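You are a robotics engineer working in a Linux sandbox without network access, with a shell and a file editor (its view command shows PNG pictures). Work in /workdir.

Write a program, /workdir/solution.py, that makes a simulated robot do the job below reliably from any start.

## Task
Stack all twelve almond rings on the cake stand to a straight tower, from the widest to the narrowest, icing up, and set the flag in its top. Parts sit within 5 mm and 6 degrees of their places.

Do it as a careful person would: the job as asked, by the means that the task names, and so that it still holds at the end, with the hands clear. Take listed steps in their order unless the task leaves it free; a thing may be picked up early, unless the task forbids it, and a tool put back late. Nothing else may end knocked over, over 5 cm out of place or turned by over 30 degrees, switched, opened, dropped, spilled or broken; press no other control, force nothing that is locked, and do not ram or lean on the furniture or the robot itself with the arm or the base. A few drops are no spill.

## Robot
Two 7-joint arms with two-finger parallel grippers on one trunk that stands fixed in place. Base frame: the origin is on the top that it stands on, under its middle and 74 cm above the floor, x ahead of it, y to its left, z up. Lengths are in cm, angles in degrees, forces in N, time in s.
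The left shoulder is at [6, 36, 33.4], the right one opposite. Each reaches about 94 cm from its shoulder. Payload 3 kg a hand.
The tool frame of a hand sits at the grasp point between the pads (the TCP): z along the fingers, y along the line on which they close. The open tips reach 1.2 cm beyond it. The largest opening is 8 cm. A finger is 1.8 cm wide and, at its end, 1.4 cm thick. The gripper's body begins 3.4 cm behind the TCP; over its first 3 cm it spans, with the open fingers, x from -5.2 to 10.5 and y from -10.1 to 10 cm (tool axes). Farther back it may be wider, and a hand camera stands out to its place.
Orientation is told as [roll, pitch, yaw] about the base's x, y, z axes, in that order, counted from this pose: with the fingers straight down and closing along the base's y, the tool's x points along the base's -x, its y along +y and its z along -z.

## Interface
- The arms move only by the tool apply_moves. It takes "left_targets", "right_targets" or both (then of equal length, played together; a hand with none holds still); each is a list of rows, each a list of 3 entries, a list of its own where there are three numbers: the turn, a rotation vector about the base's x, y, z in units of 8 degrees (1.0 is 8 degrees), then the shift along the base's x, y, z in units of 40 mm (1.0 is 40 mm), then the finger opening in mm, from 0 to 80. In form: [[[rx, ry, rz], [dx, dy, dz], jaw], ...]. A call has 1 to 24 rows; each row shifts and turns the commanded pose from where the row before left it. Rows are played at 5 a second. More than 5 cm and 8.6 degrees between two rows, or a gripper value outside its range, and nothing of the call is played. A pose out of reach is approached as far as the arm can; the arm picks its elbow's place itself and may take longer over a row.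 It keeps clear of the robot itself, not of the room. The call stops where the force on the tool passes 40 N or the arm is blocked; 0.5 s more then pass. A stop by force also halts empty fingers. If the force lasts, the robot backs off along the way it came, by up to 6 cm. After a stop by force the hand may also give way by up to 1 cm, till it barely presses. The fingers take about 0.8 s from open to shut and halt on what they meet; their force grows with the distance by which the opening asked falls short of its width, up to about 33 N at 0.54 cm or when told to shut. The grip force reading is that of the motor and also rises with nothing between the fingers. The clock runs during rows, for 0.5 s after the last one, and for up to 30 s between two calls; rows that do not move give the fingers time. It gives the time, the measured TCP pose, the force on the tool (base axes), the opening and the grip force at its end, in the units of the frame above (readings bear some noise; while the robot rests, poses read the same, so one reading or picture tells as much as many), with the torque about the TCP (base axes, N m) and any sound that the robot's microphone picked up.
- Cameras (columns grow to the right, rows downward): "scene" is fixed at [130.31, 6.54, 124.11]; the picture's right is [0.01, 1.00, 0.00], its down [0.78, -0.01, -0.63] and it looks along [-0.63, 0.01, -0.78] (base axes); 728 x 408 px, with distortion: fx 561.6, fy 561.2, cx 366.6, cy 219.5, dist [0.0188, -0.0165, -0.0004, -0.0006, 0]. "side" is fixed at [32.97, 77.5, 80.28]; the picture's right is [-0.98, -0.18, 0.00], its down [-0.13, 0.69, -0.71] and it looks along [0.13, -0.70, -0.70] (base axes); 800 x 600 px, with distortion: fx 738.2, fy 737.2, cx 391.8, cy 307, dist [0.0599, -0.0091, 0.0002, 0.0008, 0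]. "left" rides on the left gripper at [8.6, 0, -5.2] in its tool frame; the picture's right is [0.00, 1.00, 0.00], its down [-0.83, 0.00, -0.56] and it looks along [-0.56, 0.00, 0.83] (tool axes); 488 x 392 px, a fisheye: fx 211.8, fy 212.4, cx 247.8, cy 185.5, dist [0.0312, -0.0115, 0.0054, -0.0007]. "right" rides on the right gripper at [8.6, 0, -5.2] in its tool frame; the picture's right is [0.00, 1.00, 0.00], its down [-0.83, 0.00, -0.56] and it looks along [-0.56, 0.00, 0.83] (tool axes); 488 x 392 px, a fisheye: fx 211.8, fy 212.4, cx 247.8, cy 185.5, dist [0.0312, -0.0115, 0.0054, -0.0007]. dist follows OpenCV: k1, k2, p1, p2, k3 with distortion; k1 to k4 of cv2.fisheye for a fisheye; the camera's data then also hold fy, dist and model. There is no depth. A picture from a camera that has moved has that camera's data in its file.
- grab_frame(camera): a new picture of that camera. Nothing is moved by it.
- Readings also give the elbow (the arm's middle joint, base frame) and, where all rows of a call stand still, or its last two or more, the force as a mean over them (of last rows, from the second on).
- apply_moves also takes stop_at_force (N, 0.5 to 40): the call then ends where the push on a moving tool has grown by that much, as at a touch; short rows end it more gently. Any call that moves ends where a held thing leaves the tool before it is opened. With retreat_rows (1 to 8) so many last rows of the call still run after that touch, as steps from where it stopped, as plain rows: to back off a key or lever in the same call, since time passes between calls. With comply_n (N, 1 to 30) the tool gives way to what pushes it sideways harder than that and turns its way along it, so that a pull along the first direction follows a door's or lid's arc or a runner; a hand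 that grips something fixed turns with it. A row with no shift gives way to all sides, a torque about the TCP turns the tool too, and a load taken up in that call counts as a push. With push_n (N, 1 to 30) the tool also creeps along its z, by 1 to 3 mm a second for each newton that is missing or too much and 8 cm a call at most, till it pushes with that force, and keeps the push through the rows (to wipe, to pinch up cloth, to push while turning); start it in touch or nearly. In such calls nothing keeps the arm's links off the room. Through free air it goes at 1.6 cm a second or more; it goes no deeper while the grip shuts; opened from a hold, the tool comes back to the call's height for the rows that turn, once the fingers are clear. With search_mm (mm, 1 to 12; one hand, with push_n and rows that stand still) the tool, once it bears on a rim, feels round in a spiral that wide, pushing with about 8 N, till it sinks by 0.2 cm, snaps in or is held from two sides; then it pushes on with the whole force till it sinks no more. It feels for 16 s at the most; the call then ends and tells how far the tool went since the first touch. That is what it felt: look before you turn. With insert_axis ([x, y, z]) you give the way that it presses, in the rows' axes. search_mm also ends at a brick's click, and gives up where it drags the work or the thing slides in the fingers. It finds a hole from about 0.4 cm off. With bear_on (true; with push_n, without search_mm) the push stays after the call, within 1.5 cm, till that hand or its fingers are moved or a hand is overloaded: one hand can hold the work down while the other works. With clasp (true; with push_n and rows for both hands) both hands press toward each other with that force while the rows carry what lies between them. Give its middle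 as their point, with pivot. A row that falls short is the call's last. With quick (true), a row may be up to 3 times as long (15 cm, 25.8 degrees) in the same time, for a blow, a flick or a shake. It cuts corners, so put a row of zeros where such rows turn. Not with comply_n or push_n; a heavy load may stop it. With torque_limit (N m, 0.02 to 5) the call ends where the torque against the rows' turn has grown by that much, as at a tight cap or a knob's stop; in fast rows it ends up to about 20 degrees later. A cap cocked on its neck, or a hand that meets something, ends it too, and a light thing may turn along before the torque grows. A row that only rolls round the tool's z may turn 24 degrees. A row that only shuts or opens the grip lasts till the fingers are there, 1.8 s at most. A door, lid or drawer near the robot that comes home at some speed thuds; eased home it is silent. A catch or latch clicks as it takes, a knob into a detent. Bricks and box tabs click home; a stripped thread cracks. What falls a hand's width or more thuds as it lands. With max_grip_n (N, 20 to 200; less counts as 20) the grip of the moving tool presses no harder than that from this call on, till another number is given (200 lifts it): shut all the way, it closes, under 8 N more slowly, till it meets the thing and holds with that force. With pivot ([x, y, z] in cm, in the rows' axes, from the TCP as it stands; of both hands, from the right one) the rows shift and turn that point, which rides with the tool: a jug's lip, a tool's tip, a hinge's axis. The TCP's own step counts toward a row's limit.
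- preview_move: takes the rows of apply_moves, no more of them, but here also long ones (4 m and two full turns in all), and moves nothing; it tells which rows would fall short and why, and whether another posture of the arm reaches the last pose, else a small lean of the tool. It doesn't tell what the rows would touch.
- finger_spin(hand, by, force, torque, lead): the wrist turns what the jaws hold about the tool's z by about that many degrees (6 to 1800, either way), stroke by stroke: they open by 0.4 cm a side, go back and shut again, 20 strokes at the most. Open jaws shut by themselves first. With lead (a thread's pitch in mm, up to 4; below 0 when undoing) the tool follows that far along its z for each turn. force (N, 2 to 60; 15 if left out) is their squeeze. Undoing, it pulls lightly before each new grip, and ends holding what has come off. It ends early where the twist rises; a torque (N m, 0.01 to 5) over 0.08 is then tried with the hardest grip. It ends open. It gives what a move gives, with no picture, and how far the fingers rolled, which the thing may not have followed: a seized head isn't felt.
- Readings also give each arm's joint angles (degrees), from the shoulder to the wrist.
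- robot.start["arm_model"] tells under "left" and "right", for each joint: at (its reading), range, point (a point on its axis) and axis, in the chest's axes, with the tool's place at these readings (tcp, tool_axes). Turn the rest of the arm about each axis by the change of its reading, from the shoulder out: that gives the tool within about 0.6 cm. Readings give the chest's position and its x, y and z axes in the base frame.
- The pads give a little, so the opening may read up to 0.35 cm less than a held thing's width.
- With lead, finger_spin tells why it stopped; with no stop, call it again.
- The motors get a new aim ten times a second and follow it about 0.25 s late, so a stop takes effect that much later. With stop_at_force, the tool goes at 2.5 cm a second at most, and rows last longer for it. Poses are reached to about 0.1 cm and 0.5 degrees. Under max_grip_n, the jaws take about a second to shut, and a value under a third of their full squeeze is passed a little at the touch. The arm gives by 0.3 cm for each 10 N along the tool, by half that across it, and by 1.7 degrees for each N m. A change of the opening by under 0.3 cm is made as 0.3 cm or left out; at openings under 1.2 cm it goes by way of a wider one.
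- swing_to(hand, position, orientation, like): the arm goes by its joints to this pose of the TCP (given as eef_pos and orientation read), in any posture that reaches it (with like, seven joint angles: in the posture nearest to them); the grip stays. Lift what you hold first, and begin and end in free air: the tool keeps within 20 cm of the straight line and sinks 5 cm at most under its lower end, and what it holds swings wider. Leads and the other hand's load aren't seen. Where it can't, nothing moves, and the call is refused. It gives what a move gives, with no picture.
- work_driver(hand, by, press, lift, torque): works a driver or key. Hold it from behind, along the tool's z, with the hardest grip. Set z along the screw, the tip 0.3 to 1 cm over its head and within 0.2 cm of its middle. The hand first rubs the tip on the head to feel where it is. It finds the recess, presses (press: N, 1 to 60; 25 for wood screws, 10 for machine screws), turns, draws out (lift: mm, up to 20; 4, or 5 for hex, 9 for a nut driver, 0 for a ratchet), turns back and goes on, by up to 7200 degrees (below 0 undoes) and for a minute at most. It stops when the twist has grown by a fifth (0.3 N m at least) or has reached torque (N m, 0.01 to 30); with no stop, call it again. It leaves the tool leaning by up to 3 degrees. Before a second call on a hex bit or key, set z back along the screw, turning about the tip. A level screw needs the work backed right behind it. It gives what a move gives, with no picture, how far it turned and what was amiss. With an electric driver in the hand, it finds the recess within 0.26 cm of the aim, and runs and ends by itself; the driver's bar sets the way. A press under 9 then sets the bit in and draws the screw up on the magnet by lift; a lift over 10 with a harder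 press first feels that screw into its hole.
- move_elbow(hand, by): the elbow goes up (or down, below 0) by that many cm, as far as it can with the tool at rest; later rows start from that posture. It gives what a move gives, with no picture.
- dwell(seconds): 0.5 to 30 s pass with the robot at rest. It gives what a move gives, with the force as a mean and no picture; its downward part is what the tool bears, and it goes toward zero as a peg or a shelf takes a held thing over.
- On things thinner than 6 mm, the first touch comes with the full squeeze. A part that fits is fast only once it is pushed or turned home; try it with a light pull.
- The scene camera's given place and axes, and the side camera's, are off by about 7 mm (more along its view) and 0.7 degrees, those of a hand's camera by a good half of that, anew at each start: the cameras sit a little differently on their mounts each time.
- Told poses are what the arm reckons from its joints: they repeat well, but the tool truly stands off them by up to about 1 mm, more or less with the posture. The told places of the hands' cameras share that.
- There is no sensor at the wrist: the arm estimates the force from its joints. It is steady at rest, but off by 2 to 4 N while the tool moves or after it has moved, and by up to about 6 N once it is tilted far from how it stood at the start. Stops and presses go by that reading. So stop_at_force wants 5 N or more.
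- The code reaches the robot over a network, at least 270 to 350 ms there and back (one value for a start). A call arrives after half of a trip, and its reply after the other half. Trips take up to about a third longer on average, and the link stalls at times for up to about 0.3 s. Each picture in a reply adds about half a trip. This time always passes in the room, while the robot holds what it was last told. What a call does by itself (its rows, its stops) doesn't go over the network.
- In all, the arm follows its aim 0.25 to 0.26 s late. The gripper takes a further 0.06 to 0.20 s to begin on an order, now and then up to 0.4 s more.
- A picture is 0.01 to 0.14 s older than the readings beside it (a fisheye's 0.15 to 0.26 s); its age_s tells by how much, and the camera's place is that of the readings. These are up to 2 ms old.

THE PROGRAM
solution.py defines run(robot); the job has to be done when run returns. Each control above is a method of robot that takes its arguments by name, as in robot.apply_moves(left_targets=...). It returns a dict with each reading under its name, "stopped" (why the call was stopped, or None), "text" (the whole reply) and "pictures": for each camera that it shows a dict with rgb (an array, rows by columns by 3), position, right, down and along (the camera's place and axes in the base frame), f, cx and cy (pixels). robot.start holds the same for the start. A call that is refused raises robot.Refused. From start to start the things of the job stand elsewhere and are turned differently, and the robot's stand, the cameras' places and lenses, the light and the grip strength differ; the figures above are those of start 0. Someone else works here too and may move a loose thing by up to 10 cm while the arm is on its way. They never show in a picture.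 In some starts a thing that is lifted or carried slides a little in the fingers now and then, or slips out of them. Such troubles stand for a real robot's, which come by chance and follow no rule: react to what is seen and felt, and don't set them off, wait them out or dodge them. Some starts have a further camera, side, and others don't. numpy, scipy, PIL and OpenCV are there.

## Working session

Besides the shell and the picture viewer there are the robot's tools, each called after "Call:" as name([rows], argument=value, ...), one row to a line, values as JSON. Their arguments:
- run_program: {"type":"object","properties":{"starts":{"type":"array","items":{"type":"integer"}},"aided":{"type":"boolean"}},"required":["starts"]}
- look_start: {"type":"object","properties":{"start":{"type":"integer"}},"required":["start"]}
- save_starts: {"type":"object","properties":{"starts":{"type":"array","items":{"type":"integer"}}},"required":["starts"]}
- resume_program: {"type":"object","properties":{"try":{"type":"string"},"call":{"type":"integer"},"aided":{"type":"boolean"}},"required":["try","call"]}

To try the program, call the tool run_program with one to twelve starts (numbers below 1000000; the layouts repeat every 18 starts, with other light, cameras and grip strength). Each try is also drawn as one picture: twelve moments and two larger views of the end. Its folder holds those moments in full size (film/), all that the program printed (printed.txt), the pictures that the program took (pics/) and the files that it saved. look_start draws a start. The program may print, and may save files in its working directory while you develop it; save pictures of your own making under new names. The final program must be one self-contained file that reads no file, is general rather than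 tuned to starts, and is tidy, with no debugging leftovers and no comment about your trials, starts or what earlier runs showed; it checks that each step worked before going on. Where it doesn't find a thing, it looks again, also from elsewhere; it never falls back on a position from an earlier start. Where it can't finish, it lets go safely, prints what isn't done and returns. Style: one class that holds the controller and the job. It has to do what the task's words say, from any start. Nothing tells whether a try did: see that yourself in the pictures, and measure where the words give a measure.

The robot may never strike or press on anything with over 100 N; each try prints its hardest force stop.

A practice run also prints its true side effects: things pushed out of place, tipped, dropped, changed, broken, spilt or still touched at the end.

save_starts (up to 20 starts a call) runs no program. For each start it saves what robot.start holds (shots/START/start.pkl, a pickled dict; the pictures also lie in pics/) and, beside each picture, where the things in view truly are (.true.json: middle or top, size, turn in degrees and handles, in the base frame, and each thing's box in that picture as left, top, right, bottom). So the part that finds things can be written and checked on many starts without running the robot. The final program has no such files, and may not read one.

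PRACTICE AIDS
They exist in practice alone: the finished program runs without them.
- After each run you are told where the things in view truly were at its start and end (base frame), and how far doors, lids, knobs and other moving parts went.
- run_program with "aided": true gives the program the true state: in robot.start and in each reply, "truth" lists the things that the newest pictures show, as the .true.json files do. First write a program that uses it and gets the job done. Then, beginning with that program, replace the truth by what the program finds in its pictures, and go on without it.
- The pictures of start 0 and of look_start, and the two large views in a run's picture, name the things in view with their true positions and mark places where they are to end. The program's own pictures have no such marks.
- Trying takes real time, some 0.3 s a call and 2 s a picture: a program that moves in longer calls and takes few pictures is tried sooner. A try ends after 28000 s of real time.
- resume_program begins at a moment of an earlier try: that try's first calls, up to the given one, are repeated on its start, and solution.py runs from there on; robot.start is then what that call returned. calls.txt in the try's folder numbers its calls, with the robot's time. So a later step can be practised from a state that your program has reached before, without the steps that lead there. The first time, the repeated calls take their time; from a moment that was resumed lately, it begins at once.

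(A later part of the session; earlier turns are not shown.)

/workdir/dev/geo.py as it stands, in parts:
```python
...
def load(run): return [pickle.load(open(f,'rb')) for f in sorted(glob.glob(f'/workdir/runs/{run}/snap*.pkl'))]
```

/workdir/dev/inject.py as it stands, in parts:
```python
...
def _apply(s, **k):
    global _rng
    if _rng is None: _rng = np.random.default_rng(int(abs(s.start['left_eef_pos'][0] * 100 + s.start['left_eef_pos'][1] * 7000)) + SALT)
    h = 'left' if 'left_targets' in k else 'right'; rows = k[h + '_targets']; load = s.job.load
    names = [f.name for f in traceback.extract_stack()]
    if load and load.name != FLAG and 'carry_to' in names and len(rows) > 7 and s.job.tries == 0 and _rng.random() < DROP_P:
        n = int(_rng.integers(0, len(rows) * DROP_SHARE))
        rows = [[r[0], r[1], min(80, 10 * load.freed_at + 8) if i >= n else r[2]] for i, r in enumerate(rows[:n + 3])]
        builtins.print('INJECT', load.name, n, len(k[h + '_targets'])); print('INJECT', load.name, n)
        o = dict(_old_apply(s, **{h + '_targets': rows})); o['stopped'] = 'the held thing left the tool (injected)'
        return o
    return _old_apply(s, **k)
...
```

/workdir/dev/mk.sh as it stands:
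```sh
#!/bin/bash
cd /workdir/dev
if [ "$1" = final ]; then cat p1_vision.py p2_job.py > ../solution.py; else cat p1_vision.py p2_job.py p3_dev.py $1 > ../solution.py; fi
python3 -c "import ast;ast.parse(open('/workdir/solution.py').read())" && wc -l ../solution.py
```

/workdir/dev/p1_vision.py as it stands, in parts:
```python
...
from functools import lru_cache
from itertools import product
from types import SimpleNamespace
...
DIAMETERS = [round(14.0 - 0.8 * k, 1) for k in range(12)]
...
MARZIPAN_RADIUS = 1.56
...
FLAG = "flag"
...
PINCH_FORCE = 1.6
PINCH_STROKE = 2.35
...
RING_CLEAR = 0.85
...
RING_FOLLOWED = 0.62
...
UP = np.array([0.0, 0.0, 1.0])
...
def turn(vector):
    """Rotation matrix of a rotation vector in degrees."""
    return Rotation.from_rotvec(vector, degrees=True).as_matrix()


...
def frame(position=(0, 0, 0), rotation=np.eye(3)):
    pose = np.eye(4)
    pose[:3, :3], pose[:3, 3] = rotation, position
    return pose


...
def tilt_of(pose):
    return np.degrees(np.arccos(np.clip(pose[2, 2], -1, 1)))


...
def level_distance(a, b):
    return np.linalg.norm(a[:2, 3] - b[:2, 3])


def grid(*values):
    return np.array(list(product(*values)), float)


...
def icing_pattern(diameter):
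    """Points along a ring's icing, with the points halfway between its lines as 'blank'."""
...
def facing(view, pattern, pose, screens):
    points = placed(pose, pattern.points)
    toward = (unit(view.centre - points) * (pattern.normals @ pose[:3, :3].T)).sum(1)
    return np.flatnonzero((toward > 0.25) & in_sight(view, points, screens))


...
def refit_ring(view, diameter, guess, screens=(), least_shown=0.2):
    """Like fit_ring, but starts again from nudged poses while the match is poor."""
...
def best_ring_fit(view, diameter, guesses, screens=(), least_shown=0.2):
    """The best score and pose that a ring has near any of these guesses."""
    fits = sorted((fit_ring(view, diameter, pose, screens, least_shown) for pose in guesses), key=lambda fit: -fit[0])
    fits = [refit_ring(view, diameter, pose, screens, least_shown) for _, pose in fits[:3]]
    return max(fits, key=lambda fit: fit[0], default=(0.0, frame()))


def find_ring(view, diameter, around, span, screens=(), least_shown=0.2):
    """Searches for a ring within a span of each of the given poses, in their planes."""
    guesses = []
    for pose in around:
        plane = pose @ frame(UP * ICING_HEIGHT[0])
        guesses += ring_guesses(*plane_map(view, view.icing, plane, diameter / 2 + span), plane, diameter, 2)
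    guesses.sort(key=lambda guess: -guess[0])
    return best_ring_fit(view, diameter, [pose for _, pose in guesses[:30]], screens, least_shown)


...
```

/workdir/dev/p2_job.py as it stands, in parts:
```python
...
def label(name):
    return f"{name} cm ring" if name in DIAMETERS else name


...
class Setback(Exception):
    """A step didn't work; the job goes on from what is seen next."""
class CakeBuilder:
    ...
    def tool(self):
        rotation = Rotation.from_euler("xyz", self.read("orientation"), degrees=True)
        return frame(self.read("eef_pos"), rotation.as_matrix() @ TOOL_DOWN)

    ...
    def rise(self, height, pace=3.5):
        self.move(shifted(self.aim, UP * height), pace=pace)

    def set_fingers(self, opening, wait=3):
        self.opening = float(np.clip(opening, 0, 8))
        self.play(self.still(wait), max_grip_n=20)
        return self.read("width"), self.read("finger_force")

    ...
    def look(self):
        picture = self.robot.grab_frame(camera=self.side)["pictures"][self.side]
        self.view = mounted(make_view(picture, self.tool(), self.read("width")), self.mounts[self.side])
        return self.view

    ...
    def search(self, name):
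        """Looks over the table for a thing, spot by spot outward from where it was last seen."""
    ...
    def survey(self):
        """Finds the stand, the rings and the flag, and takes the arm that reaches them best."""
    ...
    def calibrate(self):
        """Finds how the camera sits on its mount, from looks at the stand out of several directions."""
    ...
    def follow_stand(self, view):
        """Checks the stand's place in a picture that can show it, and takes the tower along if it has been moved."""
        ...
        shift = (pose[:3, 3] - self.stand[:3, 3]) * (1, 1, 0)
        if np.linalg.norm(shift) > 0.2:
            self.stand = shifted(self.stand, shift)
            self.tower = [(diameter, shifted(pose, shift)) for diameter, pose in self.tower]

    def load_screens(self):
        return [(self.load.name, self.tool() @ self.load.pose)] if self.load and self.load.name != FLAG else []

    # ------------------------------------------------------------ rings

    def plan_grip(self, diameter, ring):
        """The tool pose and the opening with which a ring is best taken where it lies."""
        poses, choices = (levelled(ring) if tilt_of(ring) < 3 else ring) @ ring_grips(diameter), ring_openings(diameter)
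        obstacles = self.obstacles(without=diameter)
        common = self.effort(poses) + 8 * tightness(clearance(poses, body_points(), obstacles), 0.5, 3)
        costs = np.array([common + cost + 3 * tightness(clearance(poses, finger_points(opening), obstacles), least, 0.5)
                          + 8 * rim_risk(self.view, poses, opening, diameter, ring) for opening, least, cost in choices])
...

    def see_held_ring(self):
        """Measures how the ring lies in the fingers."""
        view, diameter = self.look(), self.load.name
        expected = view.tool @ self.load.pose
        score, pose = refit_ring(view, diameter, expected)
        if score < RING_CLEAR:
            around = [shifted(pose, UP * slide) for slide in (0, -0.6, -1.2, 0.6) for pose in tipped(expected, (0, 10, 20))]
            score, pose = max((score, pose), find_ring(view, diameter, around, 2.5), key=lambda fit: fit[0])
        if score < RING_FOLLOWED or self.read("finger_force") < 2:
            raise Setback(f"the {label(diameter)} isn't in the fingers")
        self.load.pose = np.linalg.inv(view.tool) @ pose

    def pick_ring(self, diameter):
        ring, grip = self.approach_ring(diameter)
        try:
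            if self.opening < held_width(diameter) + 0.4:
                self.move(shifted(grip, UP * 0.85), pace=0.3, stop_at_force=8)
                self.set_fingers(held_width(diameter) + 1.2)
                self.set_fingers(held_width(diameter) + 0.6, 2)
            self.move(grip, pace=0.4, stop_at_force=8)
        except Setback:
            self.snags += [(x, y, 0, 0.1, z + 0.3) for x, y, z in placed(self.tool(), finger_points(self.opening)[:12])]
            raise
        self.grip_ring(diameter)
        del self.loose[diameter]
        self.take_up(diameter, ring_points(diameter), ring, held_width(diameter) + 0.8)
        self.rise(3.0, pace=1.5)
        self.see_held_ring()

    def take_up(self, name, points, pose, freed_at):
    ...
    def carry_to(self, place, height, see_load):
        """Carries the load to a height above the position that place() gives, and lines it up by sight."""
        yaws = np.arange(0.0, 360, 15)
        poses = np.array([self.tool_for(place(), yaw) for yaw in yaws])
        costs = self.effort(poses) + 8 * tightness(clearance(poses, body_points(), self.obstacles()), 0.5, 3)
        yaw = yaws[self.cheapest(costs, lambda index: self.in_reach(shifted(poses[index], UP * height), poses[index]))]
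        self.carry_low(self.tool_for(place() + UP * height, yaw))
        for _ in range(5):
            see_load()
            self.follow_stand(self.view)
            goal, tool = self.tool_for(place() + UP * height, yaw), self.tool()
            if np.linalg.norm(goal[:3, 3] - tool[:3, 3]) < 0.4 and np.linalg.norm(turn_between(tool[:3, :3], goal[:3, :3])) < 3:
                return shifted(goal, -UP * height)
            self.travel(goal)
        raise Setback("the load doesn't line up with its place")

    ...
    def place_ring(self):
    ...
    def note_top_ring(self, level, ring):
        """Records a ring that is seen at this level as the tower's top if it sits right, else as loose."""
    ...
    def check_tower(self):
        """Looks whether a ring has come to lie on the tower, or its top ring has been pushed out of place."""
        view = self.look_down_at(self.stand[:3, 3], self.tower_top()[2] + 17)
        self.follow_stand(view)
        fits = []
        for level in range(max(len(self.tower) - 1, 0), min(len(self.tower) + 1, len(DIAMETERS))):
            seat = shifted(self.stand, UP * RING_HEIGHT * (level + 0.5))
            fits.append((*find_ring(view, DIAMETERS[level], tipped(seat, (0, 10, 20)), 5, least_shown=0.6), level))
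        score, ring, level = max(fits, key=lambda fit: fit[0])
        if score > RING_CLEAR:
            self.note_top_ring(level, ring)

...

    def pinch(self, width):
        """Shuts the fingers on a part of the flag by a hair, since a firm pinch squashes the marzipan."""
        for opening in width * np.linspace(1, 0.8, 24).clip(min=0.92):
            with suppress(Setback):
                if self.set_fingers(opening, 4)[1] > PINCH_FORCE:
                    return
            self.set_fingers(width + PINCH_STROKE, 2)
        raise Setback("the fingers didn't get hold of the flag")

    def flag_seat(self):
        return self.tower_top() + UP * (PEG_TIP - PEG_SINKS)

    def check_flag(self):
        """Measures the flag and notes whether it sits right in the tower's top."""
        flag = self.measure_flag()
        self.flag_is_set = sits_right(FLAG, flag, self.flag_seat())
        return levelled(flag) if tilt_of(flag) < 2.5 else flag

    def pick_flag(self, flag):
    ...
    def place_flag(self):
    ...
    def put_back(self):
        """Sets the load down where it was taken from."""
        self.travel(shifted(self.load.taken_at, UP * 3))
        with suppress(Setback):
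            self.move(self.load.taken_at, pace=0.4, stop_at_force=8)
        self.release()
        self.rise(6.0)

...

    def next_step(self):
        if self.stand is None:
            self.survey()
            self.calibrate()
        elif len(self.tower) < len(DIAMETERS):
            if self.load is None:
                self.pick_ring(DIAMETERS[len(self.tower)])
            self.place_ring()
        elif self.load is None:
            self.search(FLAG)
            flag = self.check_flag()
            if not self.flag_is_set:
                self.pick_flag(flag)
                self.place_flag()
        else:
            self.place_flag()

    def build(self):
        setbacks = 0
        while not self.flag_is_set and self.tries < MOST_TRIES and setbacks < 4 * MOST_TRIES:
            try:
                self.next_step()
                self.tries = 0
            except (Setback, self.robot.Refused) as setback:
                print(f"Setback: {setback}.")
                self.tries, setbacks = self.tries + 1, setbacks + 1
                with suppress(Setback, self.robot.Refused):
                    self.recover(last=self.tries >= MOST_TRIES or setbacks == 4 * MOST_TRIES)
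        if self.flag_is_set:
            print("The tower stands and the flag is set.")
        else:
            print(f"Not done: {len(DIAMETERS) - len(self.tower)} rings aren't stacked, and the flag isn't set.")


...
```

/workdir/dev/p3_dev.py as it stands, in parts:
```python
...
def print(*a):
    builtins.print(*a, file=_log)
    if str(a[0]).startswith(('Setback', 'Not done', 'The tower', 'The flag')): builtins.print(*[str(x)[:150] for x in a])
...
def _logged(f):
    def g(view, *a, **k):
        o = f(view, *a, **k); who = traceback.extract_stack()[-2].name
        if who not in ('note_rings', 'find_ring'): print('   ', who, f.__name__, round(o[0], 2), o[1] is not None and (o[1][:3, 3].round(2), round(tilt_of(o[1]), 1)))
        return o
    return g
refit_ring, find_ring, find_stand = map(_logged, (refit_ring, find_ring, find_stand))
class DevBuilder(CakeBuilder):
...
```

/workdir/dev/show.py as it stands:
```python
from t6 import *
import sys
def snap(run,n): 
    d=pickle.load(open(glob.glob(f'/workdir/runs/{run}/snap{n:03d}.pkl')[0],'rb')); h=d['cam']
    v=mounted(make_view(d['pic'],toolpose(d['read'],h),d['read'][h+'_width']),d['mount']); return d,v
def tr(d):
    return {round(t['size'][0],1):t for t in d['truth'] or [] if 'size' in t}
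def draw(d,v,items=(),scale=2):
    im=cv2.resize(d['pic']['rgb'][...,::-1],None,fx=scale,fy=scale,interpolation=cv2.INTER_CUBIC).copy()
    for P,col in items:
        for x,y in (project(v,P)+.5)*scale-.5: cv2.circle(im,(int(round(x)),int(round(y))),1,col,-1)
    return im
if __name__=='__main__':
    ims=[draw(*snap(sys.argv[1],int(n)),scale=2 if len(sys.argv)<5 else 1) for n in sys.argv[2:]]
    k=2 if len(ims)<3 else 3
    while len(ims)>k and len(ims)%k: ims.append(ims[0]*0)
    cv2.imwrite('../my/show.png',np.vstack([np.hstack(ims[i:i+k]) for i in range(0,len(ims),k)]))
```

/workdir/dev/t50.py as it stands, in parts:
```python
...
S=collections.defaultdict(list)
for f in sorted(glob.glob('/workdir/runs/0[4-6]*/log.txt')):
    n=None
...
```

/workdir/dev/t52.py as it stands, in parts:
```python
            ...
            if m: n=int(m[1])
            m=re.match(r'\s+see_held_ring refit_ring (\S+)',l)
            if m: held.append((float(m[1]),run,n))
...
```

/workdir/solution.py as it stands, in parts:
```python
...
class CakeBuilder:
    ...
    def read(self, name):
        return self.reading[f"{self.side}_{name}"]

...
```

Call:
run_program(starts=[42,48,52,50], aided=true)

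```text
start 42: the program ran to its end; ended at 498 s after 244 calls; force stops 0; side effects: none; picture: runs/069_start42/film.png
truly, at the start (base frame, cm): china cake stand middle [37.1, 6.7, 1.7], turned 45.0 degrees; almond ring middle [8.8, -15.1, 1.1], turned 47.0 degrees; almond ring middle [57.5, 37.3, 1.1], turned 90.0 degrees; almond ring middle [28.8, -13.9, 1.1], turned 121.0 degrees; almond ring middle [61.1, 17.9, 1.1], turned 164.0 degrees; almond ring middle [70.4, 29.4, 1.1], turned -159.0 degrees; almond ring middle [17.0, -2.4, 1.1], turned 62.0 degrees; almond ring middle [47.4, 27.1, 1.1], turned -85.0 degrees; almond ring middle [18.8, -27.0, 1.1], turned -54.0 degrees; almond ring middle [8.8, -15.1, 1.1], turned -17.0 degrees; almond ring middle [57.5, 37.3, 1.1], turned 26.0 degrees; almond ring middle [28.8, -13.9, 1.1], turned 57.0 degrees; almond ring middle [61.1, 17.9, 1.1], turned 100.0 degrees; marzipan top with flag middle [51.9, 18.9, 4.2], turned 63.0 degrees; almond ring tray middle [58.7, 27.4, 0.7], turned 53.0 degrees
truly, at the end (base frame, cm): china cake stand middle [37.1, 6.7, 1.7], turned 45.0 degrees; almond ring middle [8.8, -15.1, 1.1], turned 47.0 degrees; almond ring middle [57.5, 37.3, 1.1], turned 90.0 degrees; almond ring middle [28.8, -13.9, 1.1], turned 121.0 degrees; almond ring middle [61.1, 17.9, 1.1], turned 164.0 degrees; almond ring middle [70.4, 29.4, 1.1], turned -159.0 degrees; almond ring middle [17.0, -2.4, 1.1], turned 62.0 degrees; almond ring middle [47.4, 27.1, 1.1], turned -85.0 degrees; almond ring middle [18.8, -27.0, 1.1], turned -54.0 degrees; almond ring middle [8.8, -15.1, 1.1], turned -17.0 degrees; almond ring middle [57.5, 37.3, 1.1], turned 26.0 degrees; almond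 ring middle [28.8, -13.9, 1.1], turned 57.0 degrees; almond ring middle [61.1, 17.9, 1.1], turned 100.0 degrees; marzipan top with flag middle [51.9, 18.9, 4.2], turned 63.0 degrees; almond ring tray middle [58.7, 27.4, 0.7], turned 53.0 degrees; chocolate ball middle [53.5, 26.0, -34.1], turned 45.0 degrees
over1.6 7 [1, 2, 2, 1, 1] top [2.9 2.6 2.3 2.3] minw 0.26
over1.6 5 [2, 1, 0, 1, 1] top [3.  2.7 2.2 2.1] minw 0.24

start 48: the program ran to its end; ended at 485 s after 234 calls; force stops 0; side effects: none; picture: runs/069_start48/film.png
truly, at the start (base frame, cm): china cake stand middle [36.0, -12.7, 1.7], turned 129.0 degrees; almond ring middle [60.3, -39.9, 1.1], turned 130.0 degrees; almond ring middle [9.6, 11.9, 1.1], turned 175.0 degrees; almond ring middle [61.6, -20.0, 1.1], turned -156.0 degrees; almond ring middle [29.2, 13.4, 1.1], turned -111.0 degrees; almond ring middle [18.7, 23.9, 1.1], turned -74.0 degrees; almond ring middle [49.0, -29.0, 1.1], turned -45.0 degrees; almond ring middle [18.8, 0.8, 1.1], turned 0.0 degrees; almond ring middle [72.1, -29.9, 1.1], turned 127.0 degrees; almond ring middle [60.3, -39.9, 1.1], turned 66.0 degrees; almond ring middle [9.6, 11.9, 1.1], turned 111.0 degrees; almond ring middle [61.6, -20.0, 1.1], turned 140.0 degrees; almond ring middle [29.2, 13.4, 1.1], turned -175.0 degrees; marzipan top with flag middle [27.4, 4.5, 4.2], turned 148.0 degrees; almond ring sheet middle [60.9, -30.4, 0.4], turned 130.0 degrees
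truly, at the end (base frame, cm): china cake stand middle [36.0, -12.7, 1.7], turned 129.0 degrees; almond ring middle [60.3, -39.9, 1.1], turned 130.0 degrees; almond ring middle [9.6, 11.9, 1.1], turned 175.0 degrees; almond ring middle [61.6, -20.0, 1.1], turned -156.0 degrees; almond ring middle [29.2, 13.4, 1.1], turned -111.0 degrees; almond ring middle [18.7, 23.9, 1.1], turned -74.0 degrees; almond ring middle [49.0, -29.0, 1.1], turned -45.0 degrees; almond ring middle [18.8, 0.8, 1.1], turned 0.0 degrees; almond ring middle [72.1, -29.9, 1.1], turned 127.0 degrees; almond ring middle [60.3, -39.9, 1.1], turned 66.0 degrees; almond ring middle [9.6, 11.9, 1.1], turned 111.0 degrees; almond ring middle [61.6, -20.0, 1.1], turned 140.0 degrees; almond ring middle [29.2, 13.4, 1.1], turned -175.0 degrees; marzipan top with flag middle [27.2, 4.3, 4.2], turned 153.0 degrees; almond ring tray middle [19.5, 12.0, 0.7], turned 138.0 degrees
over1.6 8 [2, 0, 1, 5, 0] top [2.7 2.4 2.4 2.3] minw 0.25
over1.6 4 [1, 0, 2, 0, 0] top [3.2 2.7 2.3 1.7] minw 0.25

start 52: the program ran to its end; ended at 527 s after 243 calls; force stops 0; side effects: none; picture: runs/069_start52/film.png
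truly, at the start (base frame, cm): china cake stand middle [39.6, 8.4, 1.7], turned 44.0 degrees; almond ring middle [8.9, -16.5, 1.1], turned 52.0 degrees; almond ring middle [61.9, 34.9, 1.1], turned 88.0 degrees; almond ring middle [28.7, -13.5, 1.1], turned 126.0 degrees; almond ring middle [64.7, 15.4, 1.1], turned 162.0 degrees; almond ring middle [74.5, 26.5, 1.1], turned -161.0 degrees; almond ring middle [17.2, -3.1, 1.1], turned -123.0 degrees; almond ring middle [51.4, 25.1, 1.1], turned -87.0 degrees; almond ring middle [19.9, -27.5, 1.1], turned -49.0 degrees; almond ring middle [8.9, -16.5, 1.1], turned -12.0 degrees; almond ring middle [61.9, 34.9, 1.1], turned 24.0 degrees; almond ring middle [28.7, -13.5, 1.1], turned 62.0 degrees; almond ring middle [64.7, 15.4, 1.1], turned 98.0 degrees; marzipan top with flag middle [55.6, 16.8, 4.2], turned 61.0 degrees; almond ring tray middle [62.7, 25.0, 0.7], turned 51.0 degrees
truly, at the end (base frame, cm): china cake stand middle [39.6, 8.4, 1.7], turned 44.0 degrees; almond ring middle [8.9, -16.5, 1.1], turned 52.0 degrees; almond ring middle [61.9, 34.9, 1.1], turned 88.0 degrees; almond ring middle [28.7, -13.5, 1.1], turned 126.0 degrees; almond ring middle [64.6, 15.4, 1.1], turned 162.0 degrees; almond ring middle [74.4, 26.5, 1.1], turned -161.0 degrees; almond ring middle [17.2, -3.1, 1.1], turned -123.0 degrees; almond ring middle [51.4, 25.2, 1.1], turned -87.0 degrees; almond ring middle [19.9, -27.5, 1.1], turned -49.0 degrees; almond ring middle [8.9, -16.5, 1.1], turned -12.0 degrees; almond ring middle [61.9, 34.9, 1.1], turned 24.0 degrees; almond ring middle [28.7, -13.5, 1.1], turned 62.0 degrees; almond ring middle [64.6, 15.4, 1.1], turned 98.0 degrees; marzipan top with flag middle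 [55.4, 16.9, 4.2], turned 61.0 degrees; almond ring tray middle [62.6, 25.1, 0.7], turned 51.0 degrees; chocolate ball middle [53.5, 26.0, -34.1], turned 45.0 degrees
over1.6 12 [4, 1, 3, 1, 3] top [3.2 3.2 3.1 3. ] minw 0.26
over1.6 6 [1, 1, 2, 2, 0] top [3.5 3.2 3.2 3. ] minw 0.26

start 50: the program ran to its end; ended at 429 s after 243 calls; force stops 0; side effects: none; picture: runs/069_start50/film.png
truly, at the start (base frame, cm): china cake stand middle [37.1, 6.7, 1.7], turned 45.0 degrees; almond ring middle [8.7, -14.2, 1.1], turned 39.0 degrees; almond ring middle [58.9, 34.2, 1.1], turned 92.0 degrees; almond ring middle [28.6, -15.8, 1.1], turned 113.0 degrees; almond ring middle [63.0, 15.0, 1.1], turned 166.0 degrees; almond ring middle [72.0, 26.8, 1.1], turned -157.0 degrees; almond ring middle [19.8, -3.1, 1.1], turned -136.0 degrees; almond ring middle [49.1, 23.7, 1.1], turned -83.0 degrees; almond ring middle [16.9, -27.4, 1.1], turned -62.0 degrees; almond ring middle [8.7, -14.2, 1.1], turned -25.0 degrees; almond ring middle [58.9, 34.2, 1.1], turned 28.0 degrees; almond ring middle [28.6, -15.8, 1.1], turned 49.0 degrees; almond ring middle [63.0, 15.0, 1.1], turned 102.0 degrees; marzipan top with flag middle [53.9, 15.6, 4.2], turned 65.0 degrees; almond ring tray middle [60.3, 24.4, 0.7], turned 55.0 degrees
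truly, at the end (base frame, cm): china cake stand middle [37.1, 6.7, 1.7], turned 45.0 degrees; almond ring middle [8.7, -14.2, 1.1], turned 39.0 degrees; almond ring middle [58.9, 34.2, 1.1], turned 92.0 degrees; almond ring middle [28.6, -15.8, 1.1], turned 113.0 degrees; almond ring middle [63.0, 15.0, 1.1], turned 166.0 degrees; almond ring middle [72.0, 26.8, 1.1], turned -157.0 degrees; almond ring middle [19.8, -3.1, 1.1], turned -136.0 degrees; almond ring middle [49.1, 23.7, 1.1], turned -83.0 degrees; almond ring middle [16.9, -27.4, 1.1], turned -62.0 degrees; almond ring middle [8.7, -14.2, 1.1], turned -25.0 degrees; almond ring middle [58.9, 34.2, 1.1], turned 28.0 degrees; almond ring middle [28.6, -15.8, 1.1], turned 49.0 degrees; almond ring middle [63.0, 15.0, 1.1], turned 102.0 degrees; marzipan top with flag middle [53.8, 15.6, 4.2], turned 63.0 degrees; almond ring tray middle [60.3, 24.4, 0.7], turned 55.0 degrees; chocolate ball middle [53.5, 26.0, -34.1], turned 45.0 degrees
over1.6 0 [0, 0, 0, 0, 0] top [0.9 0.9 0.8 0.8] minw 0.26
over1.6 10 [4, 1, 4, 1, 0] top [2.6 2.5 2.5 2.4] minw 0.26
```

```bash
cd /workdir/dev; cat > t57.py <<'E'
import re,glob,numpy as np
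R=[]
for f in sorted(glob.glob('/workdir/runs/0[4-6]*/log.txt')):
    if 'inject' in open(f.replace('log.txt','solution.py')).read().lower() or 'DROP_P' in open(f.replace('log.txt','solution.py')).read(): continue
    for blk in open(f).read().split('== ring ')[1:]:
        blk=blk.split('== flag')[0]; D=float(blk.split()[0]); mv=re.findall(r'mv#\d+ t\d+ (\d+) \[.*?, (\S+)\] .* w (\S+) (\S+) F',blk)
        F=None
        for a,b in zip(mv,mv[1:]):
            if float(a[3])>4 and float(b[1])>float(a[1])+0.3: F=float(a[3]); break
        if F is None: continue
        sc=[float(x) for x in re.findall(r'see_held_ring refit_ring (\S+)',blk)]; tl=[float(x) for x in re.findall(r'see_held_ring refit_ring .*float64\((\S+)\)\)',blk)]
        R.append((D,F,'left the tool' in blk, max(tl,default=0)>4 or min(sc,default=1)<0.41))
R=np.array(R,float); print(len(R))
for lo,hi in ((4,7),(7,9),(9,11),(11,13),(13,19)):
    m=(R[:,1]>=lo)&(R[:,1]<hi); print(lo,hi,m.sum(),'out',R[m,2].sum(),'slid',R[m,3].sum())
for D in np.unique(R[:,0]): m=R[:,0]==D; print(D,m.sum(),R[m,2].sum(),R[m,3].sum(),end=' | ')
E
python3 t57.py
```

```text
373
4 7 84 out 3.0 slid 3.0
7 9 127 out 3.0 slid 4.0
9 11 72 out 4.0 slid 2.0
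11 13 59 out 2.0 slid 1.0
13 19 31 out 0.0 slid 0.0
5.2 32 2.0 0.0 | 6.0 32 2.0 1.0 | 6.8 31 1.0 0.0 | 7.6 30 0.0 0.0 | 8.4 33 3.0 3.0 | 9.2 31 1.0 0.0 | 10.0 32 1.0 2.0 | 10.8 30 0.0 0.0 | 11.6 30 0.0 0.0 | 12.4 30 0.0 1.0 | 13.2 30 0.0 1.0 | 14.0 32 2.0 2.0 | 
```

```bash
cd /workdir/dev; python3 - <<'E'
s=open('p1_vision.py').read()
s=s.replace("from itertools import product","from itertools import cycle, product")
open('p1_vision.py','w').write(s)
s=open('p2_job.py').read()
def rep(a,b,new):
    global s
    i=s.index(a); j=s.index(b,i); s=s[:i]+new+s[j:]
def sub(a,b):
    global s
    assert s.count(a)==1,(a,s.count(a)); s=s.replace(a,b)
rep('    def see_held_ring(self):','    def pick_ring','''    def see_held_ring(self):
        """Measures how the ring lies in the fingers, where it may have slid, drooped or swivelled between the pads."""
        view, diameter = self.look(), self.load.name
        slides = grid((-0.5, 0, 0.5), (0, 0.4, 0.8), (-7, 0, 7), range(-32, 33, 8))
        others = [view.tool @ frame((x, 0, z), turn((droop, swivel, 0))) @ self.load.pose
                  for x, z, droop, swivel in slides]
        score, pose = follow_ring(view, diameter, view.tool @ self.load.pose, others)
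        if score < RING_FOLLOWED or self.read("finger_force") < 2:
            raise Setback(f"the {label(diameter)} isn't in the fingers")
        self.load.pose = np.linalg.inv(view.tool) @ pose

''')
sub('''        self.rise(3.0, pace=1.5)
        self.see_held_ring()
''','''        self.rise(3.0, pace=1.5)
''')
sub('''lines it up by sight."""
        yaws''','''lines it up by sight."""
        see_load()
        yaws''')
sub('''            self.follow_stand(self.view)
            goal, tool''','''            self.follow_stand(self.view)
            self.follow_top_ring(self.view)
            goal, tool''')
rep('    def load_screens(self):','    # ------------------------------------------------------------ rings','''    def follow_top_ring(self, view):
        """Checks in a picture that can show it that the tower's top ring hasn't been brushed out of place."""
        for diameter, pose in self.tower[-1:]:
            pattern, screens = icing_pattern(diameter), self.load_screens()
            if len(facing(view, pattern, pose, screens)) < len(pattern.points) / 4:
                return
            pushes = np.arange(-1.2, 1.3, 0.4)
            others = [pose @ frame((x, y, 0), turn(UP * yaw)) for x, y, yaw in grid(pushes, pushes, (-6, 0, 6))]
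            score, pose = follow_ring(view, diameter, pose, others, screens)
            if score < RING_FOLLOWED or not self.note_top_ring(len(self.tower) - 1, pose):
                raise Setback(f"the {label(diameter)} is no longer in its place")

    def load_screens(self):
        """The load as something that hides other things; the marzipan counts as a ring without a hole."""
        if self.load is None:
            return []
        return [(2 * MARZIPAN_RADIUS if self.load.name == FLAG else self.load.name, self.tool() @ self.load.pose)]

''')
sub("range(max(len(self.tower) - 1, 0), min(","range(max(len(self.tower) - 2, 0), min(")
rep('    def pinch(self, width):','    def flag_seat','''    def pinch(self, width):
        """Shuts the fingers on a part of the flag by a hair, since a firm pinch squashes the marzipan.

        The fingers don't always stop so finely, so they try anew, from different openings, till the hold lasts.
        """
        strokes = cycle((PINCH_STROKE, 0.35, PINCH_STROKE, 0.65))
        for share, stroke in zip(np.linspace(1, 0.5, 60).clip(min=0.92), strokes):
            with suppress(Setback):
                if all(self.set_fingers(width * share, 4)[1] > PINCH_FORCE for _ in range(2)):
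                    return
            self.set_fingers(width + stroke, 2)
        raise Setback("the fingers didn't get hold of the flag")

''')
rep('    def next_step(self):','    def build(self)','''    def next_step(self):
        due = [*DIAMETERS, FLAG][len(self.tower)]
        if self.stand is None:
            self.survey()
            self.calibrate()
        elif self.load and self.load.name != due:
            self.put_back()
        elif due != FLAG:
            if self.load is None:
                self.pick_ring(due)
            self.place_ring()
        elif self.load is None:
            self.search(FLAG)
            flag = self.check_flag()
            if not self.flag_is_set:
                self.pick_flag(flag)
                self.place_flag()
        else:
            self.place_flag()

''')
open('p2_job.py','w').write(s)
s=open('p1_vision.py').read()
sub('def find_ring(','''def follow_ring(view, diameter, expected, others, screens=()):
    """The score and pose of a ring near where it is expected or, if it isn't clearly there, near the other poses."""
    fit = refit_ring(view, diameter, expected, screens)
    if fit[0] > RING_CLEAR:
        return fit
    return max(fit, best_ring_fit(view, diameter, others, screens), key=lambda fit: fit[0])


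def find_ring(''')
open('p1_vision.py','w').write(s)
s=open('p3_dev.py').read()
sub("if who not in ('note_rings', 'find_ring')","if who not in ('note_rings', 'find_ring', 'best_ring_fit', 'follow_ring')")
sub("refit_ring, find_ring, find_stand = map(_logged, (refit_ring, find_ring, find_stand))","refit_ring, find_ring, find_stand, follow_ring = map(_logged, (refit_ring, find_ring, find_stand, follow_ring))")
open('p3_dev.py','w').write(s)
E
cat inject.py; ./mk.sh
```

```text
import sys
_rng = None
_old_apply = Spy.apply_moves
def _apply(s, **k):
    global _rng
    if _rng is None: _rng = np.random.default_rng(int(abs(s.start['left_eef_pos'][0] * 100 + s.start['left_eef_pos'][1] * 7000)) + SALT)
    h = 'left' if 'left_targets' in k else 'right'; rows = k[h + '_targets']; load = s.job.load
    names = [f.name for f in traceback.extract_stack()]
    if load and load.name != FLAG and 'carry_to' in names and len(rows) > 7 and s.job.tries == 0 and _rng.random() < DROP_P:
        n = int(_rng.integers(0, len(rows) * DROP_SHARE))
        rows = [[r[0], r[1], min(80, 10 * load.freed_at + 8) if i >= n else r[2]] for i, r in enumerate(rows[:n + 3])]
        builtins.print('INJECT', load.name, n, len(k[h + '_targets'])); print('INJECT', load.name, n)
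        o = dict(_old_apply(s, **{h + '_targets': rows})); o['stopped'] = 'the held thing left the tool (injected)'
        return o
    return _old_apply(s, **k)
Spy.apply_moves = _apply
CALL_LIMIT, TIME_LIMIT = 1500, 2400
1458 ../solution.py
```

```bash
cd /workdir/dev; cat > t58.py <<'E'
from show import *
import re
out=[]
for f in sorted(glob.glob('/workdir/runs/06[03]*/log.txt')+glob.glob('/workdir/runs/05[89]*/log.txt')+glob.glob('/workdir/runs/049*/log.txt')):
    for l in open(f):
        m=re.search(r"snap (\d+).*'see_held_flag', 'see_marzipan",l)
        if not m: continue
        d,v=snap(f.split('/')[3],int(m[1]))
        if len(d['tower'])<12: continue
        D,pose=d['tower'][-1]; L=v.tool@d['load']['pose']
        if level_distance(L,pose)>3: continue
        scr=[(3.12,L)]; pat=icing_pattern(D); s,p=refit_ring(v,D,pose,scr)
        out.append((len(facing(v,pat,pose,scr))/len(pat.points),s,level_distance(p,pose),p[2,3]-pose[2,3],tilt_of(p)))
out=np.array(out); print(len(out)); print(np.percentile(out,[0,10,50,90,100],axis=0).round(2).T)
E
python3 t58.py
```

```text
33
[[0.48 0.5  0.51 0.52 0.56]
 [0.85 0.93 0.98 0.99 0.99]
 [0.03 0.04 0.07 0.12 0.15]
 [0.02 0.05 0.1  0.17 0.19]
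 [0.03 0.26 0.54 1.35 1.95]]
```

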